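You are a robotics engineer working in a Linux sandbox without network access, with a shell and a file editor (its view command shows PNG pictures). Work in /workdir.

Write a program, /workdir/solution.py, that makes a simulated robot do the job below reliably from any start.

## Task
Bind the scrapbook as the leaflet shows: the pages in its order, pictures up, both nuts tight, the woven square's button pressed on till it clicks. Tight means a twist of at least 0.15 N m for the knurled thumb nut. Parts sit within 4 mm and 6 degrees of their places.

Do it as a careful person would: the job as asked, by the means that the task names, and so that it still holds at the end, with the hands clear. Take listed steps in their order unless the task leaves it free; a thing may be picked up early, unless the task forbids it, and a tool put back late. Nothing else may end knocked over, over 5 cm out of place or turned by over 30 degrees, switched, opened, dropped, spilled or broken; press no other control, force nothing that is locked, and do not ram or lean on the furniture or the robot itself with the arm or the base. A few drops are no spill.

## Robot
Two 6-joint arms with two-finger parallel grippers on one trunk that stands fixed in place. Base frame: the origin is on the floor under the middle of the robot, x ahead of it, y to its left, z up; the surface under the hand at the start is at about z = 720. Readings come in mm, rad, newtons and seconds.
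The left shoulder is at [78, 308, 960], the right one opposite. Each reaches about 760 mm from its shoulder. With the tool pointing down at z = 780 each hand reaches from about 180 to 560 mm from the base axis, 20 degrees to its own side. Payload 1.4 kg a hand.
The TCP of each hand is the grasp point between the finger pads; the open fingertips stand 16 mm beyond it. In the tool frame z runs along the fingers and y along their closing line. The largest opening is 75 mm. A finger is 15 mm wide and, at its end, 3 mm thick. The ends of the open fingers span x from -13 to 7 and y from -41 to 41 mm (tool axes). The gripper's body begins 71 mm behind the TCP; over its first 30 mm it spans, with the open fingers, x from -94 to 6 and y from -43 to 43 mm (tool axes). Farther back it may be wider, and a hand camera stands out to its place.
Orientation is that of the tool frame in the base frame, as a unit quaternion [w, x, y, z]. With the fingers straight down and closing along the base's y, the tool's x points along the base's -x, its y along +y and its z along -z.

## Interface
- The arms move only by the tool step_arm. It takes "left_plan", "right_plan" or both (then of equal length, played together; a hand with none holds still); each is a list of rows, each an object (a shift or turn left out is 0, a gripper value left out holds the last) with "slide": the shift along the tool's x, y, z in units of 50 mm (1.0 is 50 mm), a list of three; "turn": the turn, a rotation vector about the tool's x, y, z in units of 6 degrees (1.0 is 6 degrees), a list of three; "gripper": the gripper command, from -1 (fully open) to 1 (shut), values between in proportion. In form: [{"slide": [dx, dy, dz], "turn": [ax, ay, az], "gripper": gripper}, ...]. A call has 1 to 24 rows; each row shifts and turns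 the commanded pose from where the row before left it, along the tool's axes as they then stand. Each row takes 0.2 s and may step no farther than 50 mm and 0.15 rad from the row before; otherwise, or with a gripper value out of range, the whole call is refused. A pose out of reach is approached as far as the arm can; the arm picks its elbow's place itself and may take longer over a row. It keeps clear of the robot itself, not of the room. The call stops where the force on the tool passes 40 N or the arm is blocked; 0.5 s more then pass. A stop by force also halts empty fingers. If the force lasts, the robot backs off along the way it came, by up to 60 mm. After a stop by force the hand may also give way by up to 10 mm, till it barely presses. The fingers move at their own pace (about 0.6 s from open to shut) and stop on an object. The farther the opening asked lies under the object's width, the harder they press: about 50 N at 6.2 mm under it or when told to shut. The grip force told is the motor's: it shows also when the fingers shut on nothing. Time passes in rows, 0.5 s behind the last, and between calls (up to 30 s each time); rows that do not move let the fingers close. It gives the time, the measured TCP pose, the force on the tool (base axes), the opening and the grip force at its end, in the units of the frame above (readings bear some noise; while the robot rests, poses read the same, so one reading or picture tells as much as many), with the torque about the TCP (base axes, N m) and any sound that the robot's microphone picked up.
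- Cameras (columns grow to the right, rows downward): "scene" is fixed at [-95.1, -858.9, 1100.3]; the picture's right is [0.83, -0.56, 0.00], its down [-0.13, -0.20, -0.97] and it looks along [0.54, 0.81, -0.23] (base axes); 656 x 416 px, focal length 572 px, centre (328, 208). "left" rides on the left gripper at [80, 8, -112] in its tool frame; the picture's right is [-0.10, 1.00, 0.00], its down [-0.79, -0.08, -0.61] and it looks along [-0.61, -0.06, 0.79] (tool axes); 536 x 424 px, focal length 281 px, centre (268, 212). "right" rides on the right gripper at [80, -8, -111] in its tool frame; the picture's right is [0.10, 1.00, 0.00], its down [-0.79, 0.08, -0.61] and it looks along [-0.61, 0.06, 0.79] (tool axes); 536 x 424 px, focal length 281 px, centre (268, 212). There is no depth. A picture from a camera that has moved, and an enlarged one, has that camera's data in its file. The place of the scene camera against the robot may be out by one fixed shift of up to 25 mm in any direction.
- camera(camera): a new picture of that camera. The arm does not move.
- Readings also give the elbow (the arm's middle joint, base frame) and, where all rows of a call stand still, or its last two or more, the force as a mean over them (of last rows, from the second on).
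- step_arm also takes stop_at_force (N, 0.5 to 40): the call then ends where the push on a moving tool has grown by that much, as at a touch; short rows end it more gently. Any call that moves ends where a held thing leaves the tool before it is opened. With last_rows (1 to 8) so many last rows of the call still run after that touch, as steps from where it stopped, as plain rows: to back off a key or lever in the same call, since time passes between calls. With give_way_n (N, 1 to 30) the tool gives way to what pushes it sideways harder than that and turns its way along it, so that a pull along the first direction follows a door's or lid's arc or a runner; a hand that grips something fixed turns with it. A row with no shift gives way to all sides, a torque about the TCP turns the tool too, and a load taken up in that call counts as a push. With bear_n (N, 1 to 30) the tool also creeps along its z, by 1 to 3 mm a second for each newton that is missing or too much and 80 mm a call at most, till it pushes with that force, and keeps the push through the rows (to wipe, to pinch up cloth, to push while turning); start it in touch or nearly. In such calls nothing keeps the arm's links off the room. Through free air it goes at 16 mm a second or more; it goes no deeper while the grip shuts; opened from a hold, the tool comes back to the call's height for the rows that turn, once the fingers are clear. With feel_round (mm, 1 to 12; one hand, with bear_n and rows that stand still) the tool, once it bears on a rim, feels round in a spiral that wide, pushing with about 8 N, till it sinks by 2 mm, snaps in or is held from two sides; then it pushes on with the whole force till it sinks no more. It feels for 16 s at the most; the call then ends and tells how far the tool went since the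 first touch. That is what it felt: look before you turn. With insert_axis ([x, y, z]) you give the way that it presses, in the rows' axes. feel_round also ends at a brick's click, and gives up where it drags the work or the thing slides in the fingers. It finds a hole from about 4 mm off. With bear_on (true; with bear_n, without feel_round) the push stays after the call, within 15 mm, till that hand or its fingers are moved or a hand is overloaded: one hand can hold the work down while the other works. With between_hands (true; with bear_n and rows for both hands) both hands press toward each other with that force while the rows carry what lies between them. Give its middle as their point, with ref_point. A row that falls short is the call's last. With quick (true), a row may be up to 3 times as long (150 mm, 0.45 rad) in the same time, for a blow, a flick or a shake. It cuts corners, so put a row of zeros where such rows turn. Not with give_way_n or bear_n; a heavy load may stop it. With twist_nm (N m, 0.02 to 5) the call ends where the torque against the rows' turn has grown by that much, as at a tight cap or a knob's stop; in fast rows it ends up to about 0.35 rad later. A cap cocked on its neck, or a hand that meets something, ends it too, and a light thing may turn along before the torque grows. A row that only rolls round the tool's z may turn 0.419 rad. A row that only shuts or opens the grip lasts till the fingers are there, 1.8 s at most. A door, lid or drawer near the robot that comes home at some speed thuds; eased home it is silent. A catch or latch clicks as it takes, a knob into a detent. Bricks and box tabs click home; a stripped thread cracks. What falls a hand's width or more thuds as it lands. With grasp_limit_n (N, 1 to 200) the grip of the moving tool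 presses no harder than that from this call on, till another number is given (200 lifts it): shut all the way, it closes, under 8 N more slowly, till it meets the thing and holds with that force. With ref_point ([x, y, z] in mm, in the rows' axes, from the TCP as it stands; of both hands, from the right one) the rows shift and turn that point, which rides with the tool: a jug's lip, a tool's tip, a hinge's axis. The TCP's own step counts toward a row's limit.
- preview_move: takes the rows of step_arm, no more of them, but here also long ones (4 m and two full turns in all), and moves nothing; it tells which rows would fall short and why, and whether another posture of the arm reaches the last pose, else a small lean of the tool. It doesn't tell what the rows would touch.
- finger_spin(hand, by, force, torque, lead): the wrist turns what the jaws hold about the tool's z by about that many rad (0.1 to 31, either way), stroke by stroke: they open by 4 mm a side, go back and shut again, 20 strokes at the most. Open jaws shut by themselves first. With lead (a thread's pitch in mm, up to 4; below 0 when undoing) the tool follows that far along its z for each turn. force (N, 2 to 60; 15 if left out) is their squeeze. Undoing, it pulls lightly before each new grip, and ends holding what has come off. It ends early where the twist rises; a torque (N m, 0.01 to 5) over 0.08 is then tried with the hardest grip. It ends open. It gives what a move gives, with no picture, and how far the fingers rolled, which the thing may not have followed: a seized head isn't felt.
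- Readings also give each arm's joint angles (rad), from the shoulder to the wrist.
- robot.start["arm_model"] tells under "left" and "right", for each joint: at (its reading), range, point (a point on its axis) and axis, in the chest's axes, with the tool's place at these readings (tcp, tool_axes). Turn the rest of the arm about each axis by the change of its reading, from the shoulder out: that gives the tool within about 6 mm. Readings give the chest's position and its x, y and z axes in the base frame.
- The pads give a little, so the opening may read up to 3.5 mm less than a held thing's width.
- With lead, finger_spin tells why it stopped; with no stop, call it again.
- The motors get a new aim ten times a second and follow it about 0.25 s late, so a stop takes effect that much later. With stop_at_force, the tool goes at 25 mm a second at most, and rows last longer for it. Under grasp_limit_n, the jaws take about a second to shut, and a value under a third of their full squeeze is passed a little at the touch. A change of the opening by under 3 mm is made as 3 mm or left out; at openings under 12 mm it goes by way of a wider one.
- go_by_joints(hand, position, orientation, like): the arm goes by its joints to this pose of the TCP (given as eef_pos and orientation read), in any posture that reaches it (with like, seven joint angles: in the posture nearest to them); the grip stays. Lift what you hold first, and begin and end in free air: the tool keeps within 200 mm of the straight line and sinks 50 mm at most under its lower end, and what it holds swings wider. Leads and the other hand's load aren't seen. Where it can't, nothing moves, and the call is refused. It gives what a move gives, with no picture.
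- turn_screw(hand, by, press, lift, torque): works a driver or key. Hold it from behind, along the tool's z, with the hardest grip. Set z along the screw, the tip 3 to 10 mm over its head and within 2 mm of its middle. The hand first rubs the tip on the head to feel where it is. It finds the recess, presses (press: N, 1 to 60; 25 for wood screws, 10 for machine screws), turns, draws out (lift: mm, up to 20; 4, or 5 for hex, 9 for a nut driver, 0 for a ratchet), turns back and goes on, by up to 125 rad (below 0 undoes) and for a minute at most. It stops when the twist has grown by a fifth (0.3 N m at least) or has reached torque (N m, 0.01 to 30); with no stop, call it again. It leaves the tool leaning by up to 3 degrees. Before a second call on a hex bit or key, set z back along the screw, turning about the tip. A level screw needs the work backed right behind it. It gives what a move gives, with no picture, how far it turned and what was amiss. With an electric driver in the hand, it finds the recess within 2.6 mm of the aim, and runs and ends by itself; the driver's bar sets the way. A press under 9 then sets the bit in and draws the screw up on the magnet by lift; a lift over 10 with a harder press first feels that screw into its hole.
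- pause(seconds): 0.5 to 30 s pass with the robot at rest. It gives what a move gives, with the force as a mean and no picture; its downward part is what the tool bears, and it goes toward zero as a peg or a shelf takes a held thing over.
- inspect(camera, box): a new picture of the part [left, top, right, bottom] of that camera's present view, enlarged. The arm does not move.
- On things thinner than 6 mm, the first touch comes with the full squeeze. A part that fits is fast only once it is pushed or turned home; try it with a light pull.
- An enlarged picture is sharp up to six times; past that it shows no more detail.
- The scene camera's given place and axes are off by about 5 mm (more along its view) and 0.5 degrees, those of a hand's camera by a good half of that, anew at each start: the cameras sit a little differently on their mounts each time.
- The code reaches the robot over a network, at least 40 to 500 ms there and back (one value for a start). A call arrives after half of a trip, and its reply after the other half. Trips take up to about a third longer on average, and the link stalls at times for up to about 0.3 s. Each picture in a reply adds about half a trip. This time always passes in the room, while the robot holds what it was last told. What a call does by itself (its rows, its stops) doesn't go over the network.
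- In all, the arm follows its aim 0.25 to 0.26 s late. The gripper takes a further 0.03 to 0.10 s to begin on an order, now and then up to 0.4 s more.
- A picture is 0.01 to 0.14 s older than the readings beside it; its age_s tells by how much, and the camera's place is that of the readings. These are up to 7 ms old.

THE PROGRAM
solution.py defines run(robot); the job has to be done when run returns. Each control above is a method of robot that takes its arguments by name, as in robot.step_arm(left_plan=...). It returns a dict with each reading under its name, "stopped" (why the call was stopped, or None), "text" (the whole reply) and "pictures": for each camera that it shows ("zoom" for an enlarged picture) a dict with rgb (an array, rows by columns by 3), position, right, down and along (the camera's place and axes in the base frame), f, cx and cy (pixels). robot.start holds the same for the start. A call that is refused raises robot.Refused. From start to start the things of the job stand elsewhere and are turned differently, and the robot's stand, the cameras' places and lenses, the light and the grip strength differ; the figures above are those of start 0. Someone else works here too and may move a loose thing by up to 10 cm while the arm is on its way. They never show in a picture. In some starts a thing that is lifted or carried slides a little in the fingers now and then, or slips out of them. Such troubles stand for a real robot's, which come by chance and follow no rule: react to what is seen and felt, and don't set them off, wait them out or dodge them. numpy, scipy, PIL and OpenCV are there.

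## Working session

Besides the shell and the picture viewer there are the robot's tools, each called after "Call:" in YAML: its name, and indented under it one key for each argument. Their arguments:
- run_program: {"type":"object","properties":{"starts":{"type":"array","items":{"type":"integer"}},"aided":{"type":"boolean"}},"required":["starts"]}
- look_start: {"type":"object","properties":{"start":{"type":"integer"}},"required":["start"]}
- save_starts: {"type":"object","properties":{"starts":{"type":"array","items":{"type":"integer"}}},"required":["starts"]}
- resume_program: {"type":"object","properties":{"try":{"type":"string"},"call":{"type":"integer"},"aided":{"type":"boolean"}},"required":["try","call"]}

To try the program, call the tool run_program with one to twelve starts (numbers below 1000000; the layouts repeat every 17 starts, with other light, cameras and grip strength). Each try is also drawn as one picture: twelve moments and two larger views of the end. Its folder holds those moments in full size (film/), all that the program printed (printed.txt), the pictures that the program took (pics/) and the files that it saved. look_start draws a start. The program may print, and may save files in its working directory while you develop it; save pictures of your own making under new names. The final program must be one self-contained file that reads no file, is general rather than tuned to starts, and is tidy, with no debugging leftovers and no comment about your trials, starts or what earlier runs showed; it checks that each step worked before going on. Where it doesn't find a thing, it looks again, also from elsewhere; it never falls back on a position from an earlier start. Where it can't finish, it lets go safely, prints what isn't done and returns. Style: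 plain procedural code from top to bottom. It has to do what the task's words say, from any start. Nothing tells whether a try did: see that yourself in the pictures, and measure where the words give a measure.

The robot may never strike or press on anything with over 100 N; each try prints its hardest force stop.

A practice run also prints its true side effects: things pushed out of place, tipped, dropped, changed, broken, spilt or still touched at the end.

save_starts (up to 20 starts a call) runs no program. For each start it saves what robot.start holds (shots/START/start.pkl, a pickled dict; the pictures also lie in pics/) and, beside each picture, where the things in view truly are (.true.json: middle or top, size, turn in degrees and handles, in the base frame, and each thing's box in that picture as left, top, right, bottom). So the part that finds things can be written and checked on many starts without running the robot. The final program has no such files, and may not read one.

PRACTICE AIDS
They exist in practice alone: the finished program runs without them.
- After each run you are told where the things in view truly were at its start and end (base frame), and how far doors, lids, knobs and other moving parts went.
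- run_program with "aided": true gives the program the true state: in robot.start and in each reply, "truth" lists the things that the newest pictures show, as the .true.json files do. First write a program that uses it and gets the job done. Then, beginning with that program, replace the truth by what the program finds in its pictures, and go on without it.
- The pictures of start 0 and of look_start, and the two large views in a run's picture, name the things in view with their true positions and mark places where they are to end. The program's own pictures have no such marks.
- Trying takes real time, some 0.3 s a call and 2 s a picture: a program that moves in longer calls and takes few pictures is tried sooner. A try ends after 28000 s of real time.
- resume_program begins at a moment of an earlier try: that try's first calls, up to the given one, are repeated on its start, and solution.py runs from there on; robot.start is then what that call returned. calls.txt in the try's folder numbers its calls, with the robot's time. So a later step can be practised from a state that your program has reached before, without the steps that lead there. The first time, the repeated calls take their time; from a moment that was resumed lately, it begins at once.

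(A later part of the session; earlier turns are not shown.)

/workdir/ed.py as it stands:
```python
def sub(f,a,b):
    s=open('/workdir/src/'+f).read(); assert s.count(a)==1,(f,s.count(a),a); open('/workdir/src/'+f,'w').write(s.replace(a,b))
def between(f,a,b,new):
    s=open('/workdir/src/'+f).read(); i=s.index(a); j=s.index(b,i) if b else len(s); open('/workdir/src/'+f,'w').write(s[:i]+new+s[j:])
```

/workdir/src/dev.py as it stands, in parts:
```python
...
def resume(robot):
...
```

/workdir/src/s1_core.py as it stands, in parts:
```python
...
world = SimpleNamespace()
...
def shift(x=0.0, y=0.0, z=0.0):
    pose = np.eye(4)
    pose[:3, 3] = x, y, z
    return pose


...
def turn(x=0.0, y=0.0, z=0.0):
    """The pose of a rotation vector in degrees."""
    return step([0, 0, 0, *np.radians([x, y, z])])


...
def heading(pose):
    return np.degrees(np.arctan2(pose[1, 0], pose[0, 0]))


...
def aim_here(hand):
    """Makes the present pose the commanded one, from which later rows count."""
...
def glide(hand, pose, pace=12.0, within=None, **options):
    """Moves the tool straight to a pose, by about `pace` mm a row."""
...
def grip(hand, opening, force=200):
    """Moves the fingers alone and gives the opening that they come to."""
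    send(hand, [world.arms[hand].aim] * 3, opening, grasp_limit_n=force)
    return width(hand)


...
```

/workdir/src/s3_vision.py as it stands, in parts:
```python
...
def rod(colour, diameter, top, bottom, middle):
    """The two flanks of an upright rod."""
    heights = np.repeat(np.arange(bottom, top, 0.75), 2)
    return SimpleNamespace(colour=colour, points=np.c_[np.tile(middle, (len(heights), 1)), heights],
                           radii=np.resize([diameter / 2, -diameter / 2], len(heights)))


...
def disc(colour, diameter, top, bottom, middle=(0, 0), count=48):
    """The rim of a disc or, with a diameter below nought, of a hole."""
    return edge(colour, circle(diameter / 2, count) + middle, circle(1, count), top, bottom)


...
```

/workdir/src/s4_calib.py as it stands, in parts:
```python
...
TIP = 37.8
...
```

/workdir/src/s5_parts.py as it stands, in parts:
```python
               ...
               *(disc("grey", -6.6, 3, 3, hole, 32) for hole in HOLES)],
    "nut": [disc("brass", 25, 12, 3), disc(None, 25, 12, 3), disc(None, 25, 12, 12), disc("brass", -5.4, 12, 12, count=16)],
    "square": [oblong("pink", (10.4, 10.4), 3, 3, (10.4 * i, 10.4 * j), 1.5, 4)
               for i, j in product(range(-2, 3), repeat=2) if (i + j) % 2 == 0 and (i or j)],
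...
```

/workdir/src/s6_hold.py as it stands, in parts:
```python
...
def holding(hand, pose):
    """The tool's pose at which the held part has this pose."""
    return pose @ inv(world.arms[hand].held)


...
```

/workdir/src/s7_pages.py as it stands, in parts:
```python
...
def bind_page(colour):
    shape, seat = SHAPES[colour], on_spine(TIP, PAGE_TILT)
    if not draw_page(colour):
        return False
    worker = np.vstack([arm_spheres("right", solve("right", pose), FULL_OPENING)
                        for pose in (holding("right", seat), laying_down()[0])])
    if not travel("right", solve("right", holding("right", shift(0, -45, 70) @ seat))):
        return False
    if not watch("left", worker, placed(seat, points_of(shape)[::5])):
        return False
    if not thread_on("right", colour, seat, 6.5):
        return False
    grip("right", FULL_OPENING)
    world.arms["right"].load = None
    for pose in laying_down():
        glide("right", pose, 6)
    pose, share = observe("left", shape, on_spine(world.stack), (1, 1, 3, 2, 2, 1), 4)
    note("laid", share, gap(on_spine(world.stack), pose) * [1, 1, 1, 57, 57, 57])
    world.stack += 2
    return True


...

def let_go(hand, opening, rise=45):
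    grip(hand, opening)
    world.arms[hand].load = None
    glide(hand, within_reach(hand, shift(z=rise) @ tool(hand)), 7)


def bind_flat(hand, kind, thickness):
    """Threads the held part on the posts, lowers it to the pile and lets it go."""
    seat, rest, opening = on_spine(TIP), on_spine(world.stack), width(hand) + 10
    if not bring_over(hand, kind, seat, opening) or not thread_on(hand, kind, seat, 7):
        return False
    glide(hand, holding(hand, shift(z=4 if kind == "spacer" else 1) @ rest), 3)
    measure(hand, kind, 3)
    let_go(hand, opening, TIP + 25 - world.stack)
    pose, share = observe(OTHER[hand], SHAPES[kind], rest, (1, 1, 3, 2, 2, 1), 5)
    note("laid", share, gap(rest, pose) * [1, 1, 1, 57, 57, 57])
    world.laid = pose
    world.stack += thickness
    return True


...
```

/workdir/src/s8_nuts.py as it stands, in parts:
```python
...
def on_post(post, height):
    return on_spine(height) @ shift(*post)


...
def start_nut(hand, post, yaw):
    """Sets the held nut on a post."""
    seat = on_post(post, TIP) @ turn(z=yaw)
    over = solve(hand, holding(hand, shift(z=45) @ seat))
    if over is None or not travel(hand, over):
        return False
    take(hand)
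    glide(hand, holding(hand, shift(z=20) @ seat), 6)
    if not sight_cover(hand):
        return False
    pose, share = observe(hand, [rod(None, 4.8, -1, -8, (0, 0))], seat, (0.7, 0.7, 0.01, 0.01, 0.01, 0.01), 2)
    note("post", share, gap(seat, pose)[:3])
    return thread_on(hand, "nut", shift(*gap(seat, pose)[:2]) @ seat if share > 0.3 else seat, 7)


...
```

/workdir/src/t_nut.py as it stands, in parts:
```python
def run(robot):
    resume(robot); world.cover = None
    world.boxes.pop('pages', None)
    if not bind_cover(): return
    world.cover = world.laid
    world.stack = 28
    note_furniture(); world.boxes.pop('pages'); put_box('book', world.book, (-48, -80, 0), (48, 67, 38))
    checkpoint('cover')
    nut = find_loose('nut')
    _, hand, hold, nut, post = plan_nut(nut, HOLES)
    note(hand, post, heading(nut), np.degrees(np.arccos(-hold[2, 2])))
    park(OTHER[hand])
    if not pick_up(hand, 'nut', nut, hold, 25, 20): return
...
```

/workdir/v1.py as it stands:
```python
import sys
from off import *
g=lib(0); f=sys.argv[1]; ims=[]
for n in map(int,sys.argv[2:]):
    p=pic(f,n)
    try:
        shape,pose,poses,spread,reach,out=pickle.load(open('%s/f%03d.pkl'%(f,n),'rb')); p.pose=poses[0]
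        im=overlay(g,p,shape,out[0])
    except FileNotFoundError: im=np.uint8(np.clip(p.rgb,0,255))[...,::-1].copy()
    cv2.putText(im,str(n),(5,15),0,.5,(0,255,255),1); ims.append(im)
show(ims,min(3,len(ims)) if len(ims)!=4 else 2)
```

```bash
cd /workdir; head -n 18 runs/027_start0/notes.txt | sed 's/  */ /g' | cut -c1-200; head -n 18 runs/026_start0/notes.txt | tail -n 9| sed 's/  */ /g' | cut -c1-200; python3 v1.py runs/027_start0 153 156 157 158 164 165 170 171 173 175 181 191
```

```text
 934 p147 cover score 0.70 share 0.65 [ 117.28 -226.67 1.94]
 943 p148 near 0.57 [ 112.02 -227.31 2.67 -0.28 0.11 0.05]
 952 p149 grip 7.3 [ 0.51 -0.08 0.61 -0.03 0.04 -0.01] [-0.23 0.46 2.5 -0.84 1.38 -0.11]
 952 p149 lifted 7.3 0 [-2.0, 0.0, 0.7] [0. 0. 0. 0. 0. 0.]
 954 p149 lifted 7.0 0.0 [-0.7, 0.4, -1.3] [-0.12 0.08 8.02 0.1 -0.17 0.05]
 956 p149 lifted 7.0 0.0 [-0.5, 0.1, -1.4] [-0.07 0.83 16.26 0.14 -0.12 0.21]
 957 p149 lifted 7.0 0.0 [-0.5, 0.2, -2.2] [-1.12 -0.07 23.83 0.25 0.38 0.03]
 959 p149 lifted 7.0 0.0 [0.8, -0.3, -1.5] [-0.74 0.86 31.87 0.18 0.11 0.12]
 986 p151 near 0.86 [-1.57 -3.14 -0.4 -0.15 0.23 0.26]
 993 p151 grip 7.0 50.2 [0.06 0.25 0.45]
1012 p153 watch left eye [-42. 237. 225.] share 0.47 [-2.84 -0.45 0.17 -0.12 -0.23 -0.21]
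1016 p154 seen 0.89 [-0.53 -2.51 53.45 0.5 0.69 -0.43] moved [ 0.7 -2.23 0.99]
1016 p155 seen 0.90 [-0.57 -2.61 53.29 0.47 0.65 -0.42] moved [-0.05 -0.1 -0.16]
1021 p156 seen 0.81 [-0.94 0.53 30.79 0.08 0.22 0.18] moved [-0.01 0.57 -0.08]
1021 p156 dip 0 [0. 0.] [0. 0. 0.] [ 0.2 -0.2 0.2]
1023 p157 seen 0.80 [-0.97 0.76 27.79 0.17 0.46 0.19] moved [-0.5 1.32 0.17]
1028 p158 laid 0.8246445497630331 [-0.9 0.65 1.18 1.68 0.27 0.16]
1033 p160 nut score 0.86 share 0.81 [-86.53 -70.84 -17.29 -0.01 -0.08 0. ]
 994 p151 grip 7.0 50.1 [-0.78 -0.34 0.82]
1014 p153 watch left eye [-41. 237. 225.] share 0.45 [-2.7 -0.47 0.25 -0.12 -0.24 -0.19]
1017 p154 seen 0.90 [ 1.63 -2.19 54.58 0.7 0.46 -0.42] moved [ 0.75 -2.26 1.78]
1017 p155 seen 0.89 [ 1.56 -2.19 54.6 0.71 0.49 -0.41] moved [-0.06 0. 0.02]
1023 p156 seen 0.80 [ 0.41 0.32 31.46 0.01 -0.33 0.13] moved [ 0.59 -0.11 -0.18]
1023 p156 dip 0 [0. 0.] [0. 0. 0.] [0.7 0.3 0.2]
1025 p157 seen 0.81 [-0.05 0.15 28.05 -0.08 -0.22 0.11] moved [-0.48 0.66 -0.37]
1029 p158 laid 0.8341232227488151 [ 0.02 0.47 -1.56 0.1 0.39 0.13]
1034 p160 nut score 0.86 share 0.82 [-86.61 -70.85 -16.9 -0.01 -0.05 0. ]
```

View /tmp/m.png

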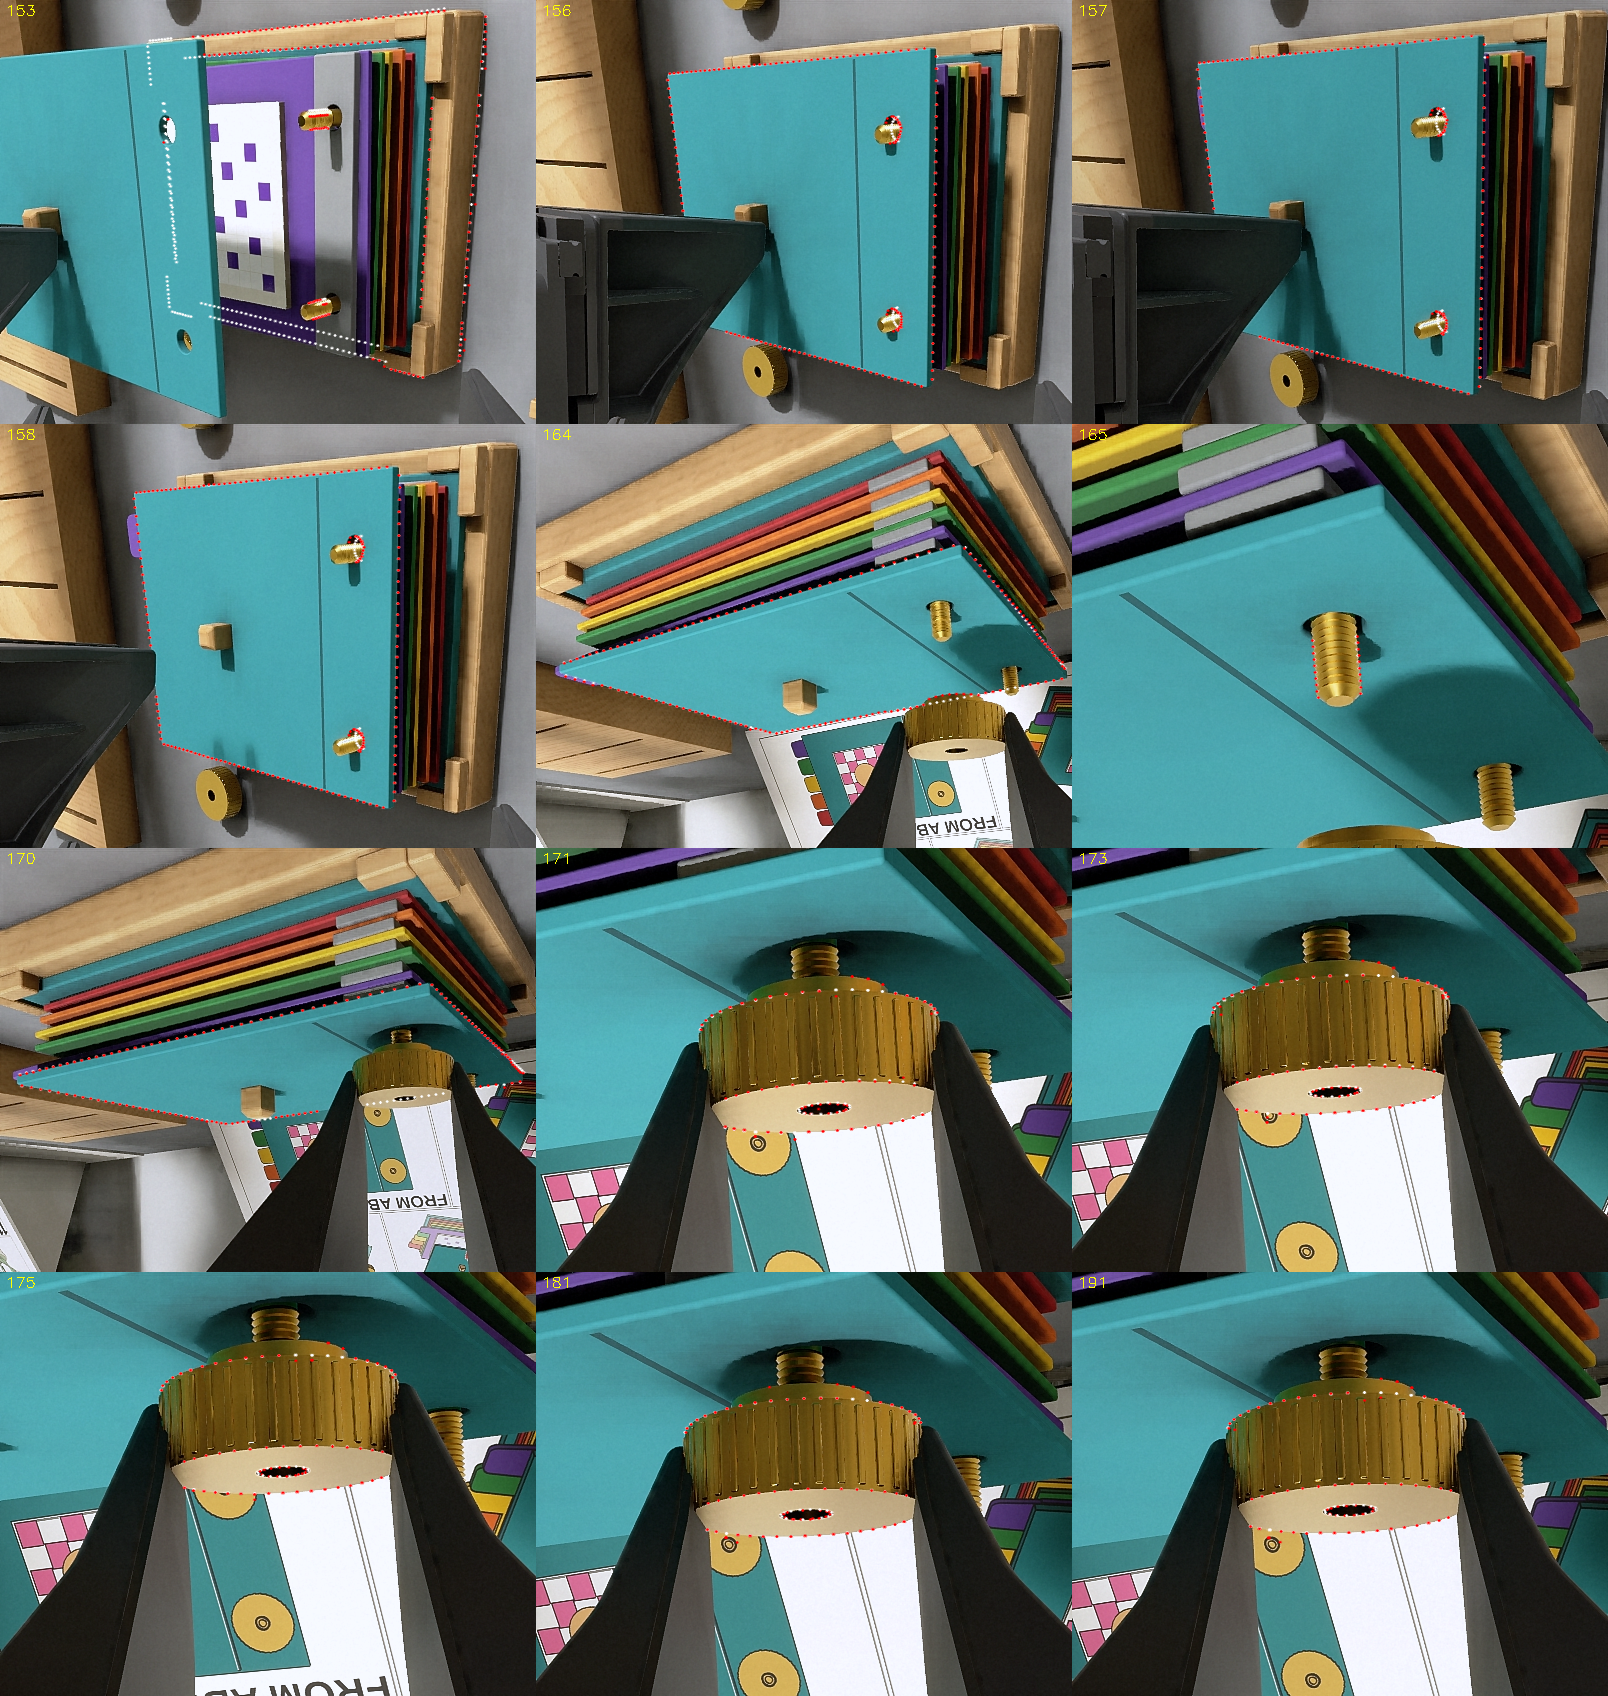

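```bash
cd /workdir
python3 - <<'E'
from ed import *
between('s5_parts.py','    "nut": [','    "square"','''    "nut": [disc("brass", 25, 12, 3, count=20), disc("brass", -5.4, 12, 12, count=12),
            disc(None, 25, 12, 3), disc(None, 25, 12, 12), disc(None, -5.4, 12, 12, count=40)],
''')
sub('s7_pages.py','world.stack += 2\n','world.stack += 1.7\n')
sub('s7_pages.py','''    glide(hand, holding(hand, shift(z=4 if kind == "spacer" else 1) @ rest), 3)
''','''    if kind == "spacer":
        glide(hand, holding(hand, shift(z=4.5) @ rest), 3)
    else:
        glide(hand, holding(hand, shift(z=-1) @ rest), 2, force=(0, 0, -2))
''')
sub('s7_pages.py','''def let_go(hand, opening, rise=45):
    grip(hand, opening)
''','''def let_go(hand, opening, rise=45):
    aim_here(hand)
    grip(hand, opening)
''')
sub('s8_nuts.py','seat = on_post(post, TIP) @ turn(z=yaw)','seat = on_post(post, TIP + 1) @ turn(z=yaw)')
sub('s8_nuts.py','rod(None, 4.8, -1, -8, (0, 0))','rod(None, 4.8, -2, -9, (0, 0))')
sub('s8_nuts.py','if share > 0.3 else seat, 7)','if share > 0.3 else seat, 8)')
sub('t_nut.py','resume(robot); world.cover = None','resume(robot); world.cover = None; world.stack = 25')
sub('t_nut.py','world.cover = world.laid','world.cover = shift(*world.laid[:2, 3], world.book[2, 3] + 25) @ turn(z=heading(world.laid))')
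E
./mk.sh t_nut.py
```

```text
(no output)
```

Call:
resume_program:
  try: "024_start0"
  call: 411
  aided: true

```text
start 0: the program ran to its end; ended at 1814 s after 382 calls; force stops 0; side effects: sb nut0 is still touched; picture: runs/028_start0/film.png
truly, at the start (base frame, mm): red scrapbook page middle [466.0, -358.0, 797.0], turned 180.0 degrees; spine spacer middle [435.0, 170.0, 735.0], turned -91.0 degrees; orange scrapbook page middle [298.0, -358.0, 797.0], turned 180.0 degrees; spine spacer middle [435.0, 126.0, 735.0], turned -90.0 degrees; yellow scrapbook page middle [382.0, -358.0, 797.0], turned 180.0 degrees; spine spacer middle [435.0, 82.0, 735.0], turned -89.0 degrees; green scrapbook page middle [424.0, -358.0, 797.0], turned -180.0 degrees; spine spacer middle [435.0, 38.0, 735.0], turned -91.0 degrees; purple scrapbook page middle [340.0, -358.0, 797.0], turned -180.0 degrees; spine spacer middle [435.0, -6.0, 735.0], turned -90.0 degrees; scrapbook front cover middle [505.0, -358.0, 792.0], turned 180.0 degrees; woven square middle [320.0, 147.0, 737.0], turned -86.0 degrees; wooden button middle [560.0, 172.0, 725.0], turned -17.0 degrees; knurled thumb nut middle [311.0, -205.0, 726.0], turned 41.0 degrees; yellow bead middle [280.0, -563.0, 727.0], turned 0.0 degrees; yellow bead middle [280.0, -613.0, 727.0], turned 0.0 degrees
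truly, at the end (base frame, mm): red scrapbook page middle [396.0, -142.0, 742.0], turned -89.0 degrees; spine spacer middle [395.0, -81.0, 763.0], turned -89.0 degrees; orange scrapbook page middle [395.0, -142.0, 747.0], turned -90.0 degrees; spine spacer middle [394.0, -82.0, 743.0], turned -90.0 degrees; yellow scrapbook page middle [395.0, -143.0, 752.0], turned -90.0 degrees; spine spacer middle [395.0, -82.0, 748.0], turned -90.0 degrees; green scrapbook page middle [394.0, -143.0, 757.0], turned -90.0 degrees; spine spacer middle [394.0, -81.0, 758.0], turned -90.0 degrees; purple scrapbook page middle [396.0, -143.0, 762.0], turned -89.0 degrees; spine spacer middle [396.0, -82.0, 753.0], turned -90.0 degrees; scrapbook front cover middle [395.0, -133.0, 771.0], turned -90.0 degrees; woven square middle [320.0, 147.0, 737.0], turned -86.0 degrees; wooden button middle [560.0, 172.0, 725.0], turned -17.0 degrees; knurled thumb nut middle [367.0, -81.0, 773.0], turned -65.0 degrees; knurled thumb nut middle [476.0, -212.0, 726.0], turned -25.0 degrees; scrapbook back cover middle [395.0, -133.0, 757.0], turned -90.0 degrees
resume (np.float64(0.6057725364274121), '/workdir/runs/024_start0/ck_purple.pkl') 927.9
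checkpoint cover call 465 pic 158 t 1028
checkpoint nuton call 496 pic 171 t 1082
checkpoint seated call 649 pic 197 t 1474
checkpoint end call 793 pic 218 t 1814
```

```bash
cd /workdir; d=$(ls -d runs/* | tail -1); echo $d; tail -n +14 $d/notes.txt | sed 's/  */ /g' | cut -c1-200
```

```text
runs/028_start0
1020 p156 seen 0.82 [ 0.58 0.08 30.87 0.06 0.46 -0.15] moved [1.49 0. 0.23]
1020 p156 dip 0 [0. 0.] [0. 0. 0.] [-0.4 -1.2 0.3]
1023 p157 seen 0.80 [-0.96 -1.13 27.71 1.2 0.36 -0.24] moved [ 0. -0.75 1.6 ]
1028 p158 laid 0.8246445497630331 [-1.12 -1.09 2.54 1.73 0.31 -0.26]
1034 p160 nut score 0.84 share 0.85 [-86.54 -71.12 -17.15 -0.03 -0.04 -0. ]
1034 p160 left (-28, 0) -60.7378082805941 45.0
1055 p162 near 0.92 [ 0.01 -0.26 -1.14 0.01 0.1 -0. ]
1063 p162 grip 23.4 17.2 [ 0.47 -1.36 0.65]
1072 p164 cover 0.85 [1.52 1.54 1.37 1.31 0.12 0.19]
1072 p165 post 0.45714285714285713 [ 0.51 -0.61 1.62]
1075 p166 cover 0.80 [ 1.39 0.61 1.36 1.18 0.08 -0.02]
1075 p167 seen 0.74 [-30.75 0.02 48.8 -0.24 0.16 -20.18] moved [-0.82 -0.59 -1.95]
1075 p168 cover 0.80 [ 1.3 0.63 1.37 1.19 0.12 -0.04]
1075 p169 seen 0.75 [-30.9 0. 48.7 -0.59 0.17 -20.18] moved [-0.15 -0.01 -0.1 ]
1082 p170 cover 0.82 [ 0.16 -0.12 1.09 1.31 0.06 -0.19]
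1082 p171 seen 0.62 [-28.01 -1.43 33.88 0.63 4.21 -19.79] moved [-0.17 -0.24 -0.23]
1082 p171 dip 0 [0. 0.] [0. 0. 0.] [-0.5 1.6 3.2]
1089 p171 stroke 0 twist 0.035 17.1 [-3.8, 1.6, 1.7] [-0.02, -0.06, 0.01] [-1.34 2.29 -0.98 0.24 0.29 0.03] []
1096 p172 nut 0.81 [-28.96 -0.45 32.31 -0.12 -0.13 0. ]
1096 p173 cover 0.79 [ 0.38 1.25 -0.74 -0.02 0.11 -0.18]
1096 p173 height [-28.22 -1.2 8. ]
1106 p173 stroke 1 twist 0.069 12.5 [-3.1, 1.7, 1.9] [0.03, 0.04, 0.04] [-0.79 1.42 -0.79 0.33 -0.04 0.15] []
1113 p174 nut 0.81 [-29.3 -0.13 32.09 -0.12 -0.05 0. ]
1123 p174 stroke 2 twist 0.067 10.2 [-2.7, 1.6, 2.0] [0.0, -0.03, 0.04] [ 0.08 1.7 -1.37 0.51 0.16 0.15] []
1130 p175 nut 0.81 [-29.47 0.12 31.84 -0.09 -0.03 0. ]
1140 p175 stroke 3 twist 0.031 12.0 [-0.6, -0.6, 1.6] [0.04, 0.0, 0.03] [ 0.13 1.26 -1.21 0.3 -0.22 0.15] []
1147 p176 nut 0.80 [-29.66 0.07 31.6 -0.09 -0.02 -0. ]
1158 p176 stroke 4 twist 0.082 12.9 [-4.8, 2.5, 3.6] [-0.03, -0.04, 0.03] [ 1.03 2.19 -1.15 0.39 -0.18 0.12] []
1165 p177 nut 0.79 [-29.72 -0.04 31.53 -0.05 0.01 0. ]
1175 p177 stroke 5 twist 0.072 9.3 [-2.7, 2.3, 1.5] [0.0, 0.01, 0.04] [ 0.29 1.93 -1.21 0.6 -0.15 0.33] []
1182 p178 nut 0.81 [-29.82 0.05 31.3 -0.05 0.02 0. ]
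1191 p178 stroke 6 twist 0.104 11.2 [-3.1, 1.4, 2.1] [0.04, -0.04, 0.07] [ 1.58 2.51 -0.75 0.39 -0.41 0.19] []
1198 p179 nut 0.79 [-29.76 0.13 31.2 -0.07 0.05 0. ]
1198 p180 cover 0.75 [ 0.23 1.86 -0.52 -0.05 0.08 -0.13]
1198 p180 height [-28.86 -1.21 6.67]
1208 p180 stroke 7 twist 0.066 12.4 [-2.0, -0.1, 2.9] [0.1, 0.04, 0.05] [ 1.53 2.75 -1.25 0.57 -0.33 0.33] []
1215 p181 nut 0.80 [-30.08 0.18 30.7 -0.08 0.03 -0. ]
1225 p181 stroke 8 twist 0.056 12.4 [-3.7, 0.9, 3.0] [0.09, 0.04, 0.02] [ 1.56 2.67 -0.03 0.23 -0.09 0.19] []
1232 p182 nut 0.80 [-30.22 0.09 30.58 -0.04 0.04 0. ]
1244 p182 stroke 9 twist 0.067 12.7 [-2.6, 2.3, 2.1] [0.03, 0.0, 0.03] [ 1.7 3. -1.02 0.37 -0.26 0.31] []
1251 p183 nut 0.78 [-30.29 0.21 30.38 -0.05 0.03 0. ]
1260 p183 stroke 10 twist 0.085 13.2 [-2.8, 0.9, 3.3] [0.05, 0.02, 0.06] [ 0.96 1.38 0.17 0.09 -0.04 0.21] []
1267 p184 nut 0.78 [-30.26 0.21 30.17 0.02 0.04 0. ]
1277 p184 stroke 11 twist 0.111 12.0 [-5.0, 3.4, 2.3] [-0.05, -0.01, 0.05] [ 1.14 2.6 -0.79 0.11 -0.32 0.23] []
1284 p185 nut 0.80 [-30.24 0.13 29.98 -0.02 0.03 -0. ]
1293 p185 stroke 12 twist 0.058 10.7 [-2.3, 1.8, 3.7] [0.06, -0.01, 0.03] [ 1.32 1.95 -0.31 0.07 -0.1 0.07] []
1300 p186 nut 0.79 [-30.31 0.08 29.66 0.01 0.02 0. ]
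1300 p187 cover 0.77 [ 0.47 1.81 -0.39 0.09 0.13 -0.01]
1300 p187 height [-29.66 -1.16 4.99]
1315 p187 stroke 13 twist 0.062 9.7 [-2.9, 0.8, 2.8] [0.08, 0.06, 0.03] [ 2.69 3.4 -0.29 0.54 -0.63 0.26] []
1322 p188 nut 0.78 [-30.4 -0.18 29.47 0.04 -0.13 -0. ]
1331 p188 stroke 14 twist 0.033 12.5 [-2.6, 1.9, 3.4] [-0.04, 0.03, 0.0] [ 1.67 2.27 -1. 0.14 -0.35 -0.04] []
1338 p189 nut 0.80 [-30.2 0.19 29.12 0.03 -0.05 -0. ]
1350 p189 stroke 15 twist 0.036 13.4 [-3.7, 1.2, 3.6] [0.09, 0.05, 0.0] [ 1.67 2.01 -0.26 0.3 -0.46 0.22] []
1357 p190 nut 0.79 [-30.25 -0.06 29.02 0.03 -0.16 0. ]
1366 p190 stroke 16 twist 0.058 12.1 [-1.9, 2.0, 3.3] [0.06, 0.05, 0.03] [ 1.62 2.36 -0.55 0.18 -0.44 -0.02] []
1373 p191 nut 0.80 [-30.22 0.12 28.79 0.02 -0.16 -0. ]
1383 p191 stroke 17 twist 0.062 14.0 [-3.1, 1.0, 3.8] [0.09, 0.03, 0.03] [ 2.1 2.49 -0.45 0.62 -0.43 0.35] []
1390 p192 nut 0.79 [-30.26 -0.23 28.52 0.01 -0.07 0. ]
1399 p192 stroke 18 twist 0.025 10.7 [-3.4, 1.8, 2.7] [-0.05, -0.05, -0.01] [ 0.92 1.64 -0.59 0.35 -0.4 -0.24] []
1406 p193 nut 0.79 [-30.22 0.21 28.29 -0.01 -0.1 0. ]
1406 p194 cover 0.82 [ 0.42 1.63 -0.35 0.05 0.14 0.22]
1406 p194 height [-29.53 -0.73 3.57]
1417 p194 stroke 19 twist 0.120 12.8 [-4.2, 3.0, 3.1] [0.05, 0.02, 0.06] [ 2.62 3.49 -0.91 0.49 -0.53 0.25] []
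1424 p195 nut 0.79 [-29.89 0.26 28.25 -0.38 -0.03 -0. ]
1434 p195 stroke 20 twist 0.126 13.0 [-2.3, 3.0, 1.9] [-0.06, -0.02, 0.09] [ 0.99 2.39 -2.23 0.92 -0.33 0.18] []
1441 p196 nut 0.80 [-30.11 0.44 27.88 -0.48 -0.15 0. ]
1454 p196 stopped: stopped in row 21 (left hand): the held thing left the tool; the commanded pose is now the measured one
1454 p196 stroke 21 twist 0.005 24.1 [0.4, 1.5, 1.4] [0.05, -0.04, -0.01] [10.87 14.79 -4.95 2.51 -1.79 1.28] [('stopped', 'stopped in row 21 (left hand): the held thing left the tool; the commanded p
1460 p197 nut 0.80 [-29.89 0.03 27.72 -0.44 -0.17 -0. ]
1474 p197 stroke 22 twist 0.218 15.0 [-1.8, 1.2, 4.0] [0.09, 0.06, 0.19] [ 3.46 4.53 -3.11 1.61 -0.11 1.08] []
1481 p198 nut 0.78 [-29.67 0.21 27.83 -0.47 -0.31 -0. ]
1491 p198 stroke 23 twist 0.163 15.3 [-3.0, 0.7, 2.3] [0.09, 0.04, 0.13] [ 2.51 3.79 -2.95 1.75 -0.28 1.2 ] []
1498 p199 nut 0.80 [-29.66 0.17 27.83 -0.5 -0.16 -0. ]
1509 p199 stroke 24 twist 0.116 16.5 [-0.3, -1.6, 2.2] [0.09, 0.01, 0.12] [-1.97 -2.65 -1.9 0.28 0.33 0.11] []
1516 p200 nut 0.80 [-29.71 0.23 27.65 -0.52 -0.13 -0. ]
1516 p201 cover 0.82 [ 1.19 1.06 -0.73 -0.64 0.07 0.07]
1516 p201 height [-29.79 -0.27 3.35]
1526 p201 stroke 25 twist 0.093 15.4 [-2.3, -0.6, 1.7] [0.04, -0.03, 0.09] [-3.43 -3.99 -1.63 -0.09 0.63 -0.1 ] []
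1532 p202 nut 0.79 [-29.59 0.4 27.78 -0.5 -0.1 -0. ]
1542 p202 stopped: stopped in row 21 (left hand): the held thing left the tool; the commanded pose is now the measured one
1542 p202 stroke 26 twist -0.039 38.9 [0.6, -0.4, 0.2] [0.01, 0.0, -0.02] [ 4.62 20.25 -9.11 4.25 0.15 1.89] [('stopped', 'stopped in row 21 (left hand): the held thing left the tool; the commanded po
1549 p203 nut 0.77 [-28.22 1.73 28.03 -0.48 -0. -0. ]
1568 p203 stroke 27 twist 0.043 0.0 [-4.9, 4.1, 3.5] [-0.02, 0.03, -0.04] [-11.79 17.3 -8.49 4. 4.83 1.48] []
1575 p204 nut 0.81 [-29.32 -0.28 27.69 -0.49 -0.36 -0. ]
1590 p204 stroke 28 twist 0.073 4.0 [-0.5, 5.4, 4.7] [-0.03, -0.05, -0.02] [10.54 14.62 -2.86 2.11 -0.17 1.36] []
1597 p205 nut 0.81 [-29.87 -0.28 27.87 -0.57 -0.22 0. ]
1612 p205 stopped: stopped in row 20 (left hand): the held thing left the tool; the commanded pose is now the measured one
1612 p205 stroke 29 twist -0.023 37.6 [0.0, -0.9, -0.5] [-0.03, 0.04, -0.03] [-12.53 -10.44 5.06 -2.4 3.33 1.89] [('stopped', 'stopped in row 20 (left hand): the held thing left the tool; the commande
1619 p206 nut 0.80 [-29.57 0.32 27.59 -0.46 -0.28 0. ]
1632 p206 stroke 30 twist 0.180 13.1 [-3.4, 0.5, 2.4] [0.03, 0.06, 0.14] [ 3.78 5.01 -3.02 1.04 0.46 1.13] []
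1639 p207 nut 0.80 [-29.43 0.05 27.72 -0.45 -0.14 -0. ]
1639 p208 cover 0.76 [ 1.34 1.46 -0.6 -0.68 0.12 0.18]
1639 p208 height [-29.64 -0.78 3.25]
1654 p208 stroke 31 twist 0.167 15.1 [-4.7, 3.1, 4.2] [-0.19, -0.12, 0.13] [-1.16 -0.12 -2.35 0.54 0.54 0.63] []
1661 p209 nut 0.80 [-29.5 0.19 27.65 -0.5 -0.22 -0. ]
1675 p209 stroke 32 twist 0.107 14.7 [-2.2, 1.4, 2.4] [0.02, -0.02, 0.09] [-0.98 -0.28 -1.98 0.49 0.63 0.62] []
1682 p210 nut 0.79 [-29.3 0.66 27.6 -0.47 -0.21 -0. ]
1696 p210 stroke 33 twist 0.179 12.7 [-2.6, 1.2, 3.1] [0.03, 0.04, 0.15] [ 1.42 2.66 -2.91 1.34 -0.36 1.11] []
1703 p211 nut 0.80 [-29.39 0.53 27.57 -0.48 -0.28 -0. ]
1713 p211 stroke 34 twist 0.104 12.8 [-0.9, 1.8, 3.0] [0.05, 0.03, 0.08] [ 3.24 4.61 -2.73 1.45 -0.34 0.81] []
1720 p212 nut 0.79 [-29.5 0.49 27.62 -0.47 -0.25 -0. ]
1730 p212 stroke 35 twist 0.116 11.1 [-2.1, 0.8, 2.6] [0.1, 0.07, 0.09] [ 2.63 4.2 -2.8 1.5 -0.56 0.97] []
1736 p213 nut 0.80 [-29.59 0.26 27.66 -0.47 -0.29 -0. ]
1747 p213 stroke 36 twist 0.123 12.5 [0.0, 1.6, 2.2] [0.02, -0.04, 0.11] [ 3.56 4.87 -2.72 1.5 -0.2 0.76] []
1754 p214 nut 0.80 [-29.68 0.31 27.48 -0.45 -0.32 -0. ]
1754 p215 cover 0.78 [ 0.89 1.65 -0.85 -0.68 0.1 -0.03]
1754 p215 height [-29.45 -0.82 3.27]
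1764 p215 stroke 37 twist 0.115 12.3 [-1.6, 1.1, 2.7] [0.06, 0.0, 0.09] [ 3.02 4.93 -2.62 1.2 -0.51 0.65] []
1771 p216 nut 0.78 [-29.68 0.28 27.52 -0.45 -0.31 -0. ]
1782 p216 stroke 38 twist 0.051 12.3 [-2.8, 2.0, 2.5] [-0.01, -0.14, 0.01] [ 2.51 3.98 -2.78 1.18 -0.56 0.51] []
1789 p217 nut 0.78 [-29.62 0.3 27.63 -0.44 -0.36 0. ]
1798 p217 stroke 39 twist 0.108 12.3 [-2.2, 1.3, 2.6] [0.04, -0.02, 0.07] [ 4.68 6.24 -2.76 1.49 -0.68 1.12] []
1805 p218 nut 0.80 [-29.65 0.35 27.5 -0.48 -0.21 -0. ]
```

```bash
cd /workdir
grep -h laid runs/024_start*/notes.txt | sed 's/  */ /g' | cut -c1-100 | awk '{printf "%s | ", $0; if (NR%2==0) print ""}' | sed 's/0\.[0-9]\{8,\}//g'; python3 v1.py runs/024_start0 39 43 44 46 47 48
```

```text
 251 p047 laid  [ 0.79 -0.37 1.2 0.82 -0.02 0.97] |  312 p058 laid  [-1.18 -0.38 -1.2 -0.29 0.05 0.05] | 
 402 p067 laid  [-0.14 -1.15 0.99 0.19 0.48 0.58] |  465 p078 laid  [-0.01 -0.79 -1.39 -0.86 0.25 -0.01] | 
 554 p087 laid  [ 0.17 0.17 -0.26 0.09 0.32 0.73] |  630 p102 laid  [ 0.46 0.09 -1.15 -0.25 -0.26 0.44] | 
 720 p111 laid  [ 0. 0.66 -1.18 -0.51 0.07 -0.61] |  776 p122 laid  [-0.24 -0.3 -2.02 -0.76 0.71 0.17] | 
 866 p131 laid  [-0.33 -1.15 -0.37 0.45 0.45 1.13] |  928 p145 laid  [ 0.17 -0.42 -2.39 -0.85 0.92 0.34] | 
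 204 p046 laid  [ 0.49 1.14 0.43 -0.32 -0.22 0.26] |  253 p057 laid  [-1.25 -0.15 -1.07 -0.82 0.17 -0.06] | 
 323 p065 laid  [ 0.58 0.55 0.05 -0.29 0.05 0.52] |  373 p076 laid  [ 0.08 -0.6 -1.65 -0.56 0.19 0.19] | 
 442 p084 laid  [ 0.8 0.72 -0.09 0.16 0.09 0.53] |  492 p095 laid  [-0.5 0.73 -1.27 -0.57 0.08 -0.25] | 
 568 p104 laid  [-0.74 -0.62 -1.87 -0.31 -1.06 -0.79] |  612 p116 laid  [-1.15 -0.75 -1.72 -0.38 0.24 -0.06] | 
 684 p125 laid  [ 0.22 -0.45 -0.18 0.46 0.56 -0.14] |  740 p139 laid  [-0.75 -0.67 -1.8 -0.21 0.46 -0.05] | 
 204 p048 laid  [ 0.37 0.52 0.37 0.48 -0.22 0.11] |  258 p060 laid  [-0.58 0.48 -1.24 -0.88 0.31 0.27] | 
 329 p068 laid  [-0.46 0.17 -0.6 -0.2 0.06 1.32] |  376 p079 laid  [-1.14 -0.26 -1.08 -0.79 0.8 0.02] | 
 492 p099 laid  [-0.21 -0.81 -0.27 0.66 -0.55 0.77] |  548 p112 laid  [ 1.1 -1.34 -1.67 -0.78 0.14 -0.06] | 
 729 p149 laid  [ 0.04 -0.15 -0.29 0.01 0.13 0.33] |  776 p160 laid  [-1.06 -0.45 -2.03 -0.69 0.47 0.19] | 
 854 p170 laid  [ 0.39 -0.14 -0.28 -0.07 0.87 -0.11] |  904 p182 laid  [-0.66 -0.79 -2.45 -0.73 0.76 0.33] | 
 218 p045 laid  [-0.26 0.32 0.06 -0.27 -0.03 0.12] |  264 p056 laid  [-1.32 -1.14 -0.75 0.56 -0.05 0.14] | 
 338 p065 laid  [-1.02 -1.68 0.29 -0.3 0.74 0.81] |  420 p087 laid  [-1.22 0.47 -0.69 0.04 -0.69 0.41] | 
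 493 p096 laid  [-0.19 -1.79 -1.35 -0.02 -0.62 0.38] |  541 p107 laid  [-1.27 -0.19 -1.27 -0.26 -0.18 -0.16] | 
 612 p115 laid  [-0.19 -0.88 0.08 0.29 0.26 0.03] |  661 p127 laid  [-0.83 -1.1 -1.68 -0.74 -1.15 0.37] | 
 730 p135 laid  [ 0.27 0.76 -1.41 -0.17 -0.26 -0.41] |  800 p151 laid  [-0.8 0.45 -2.05 0.03 -0.91 0.78] | 
```

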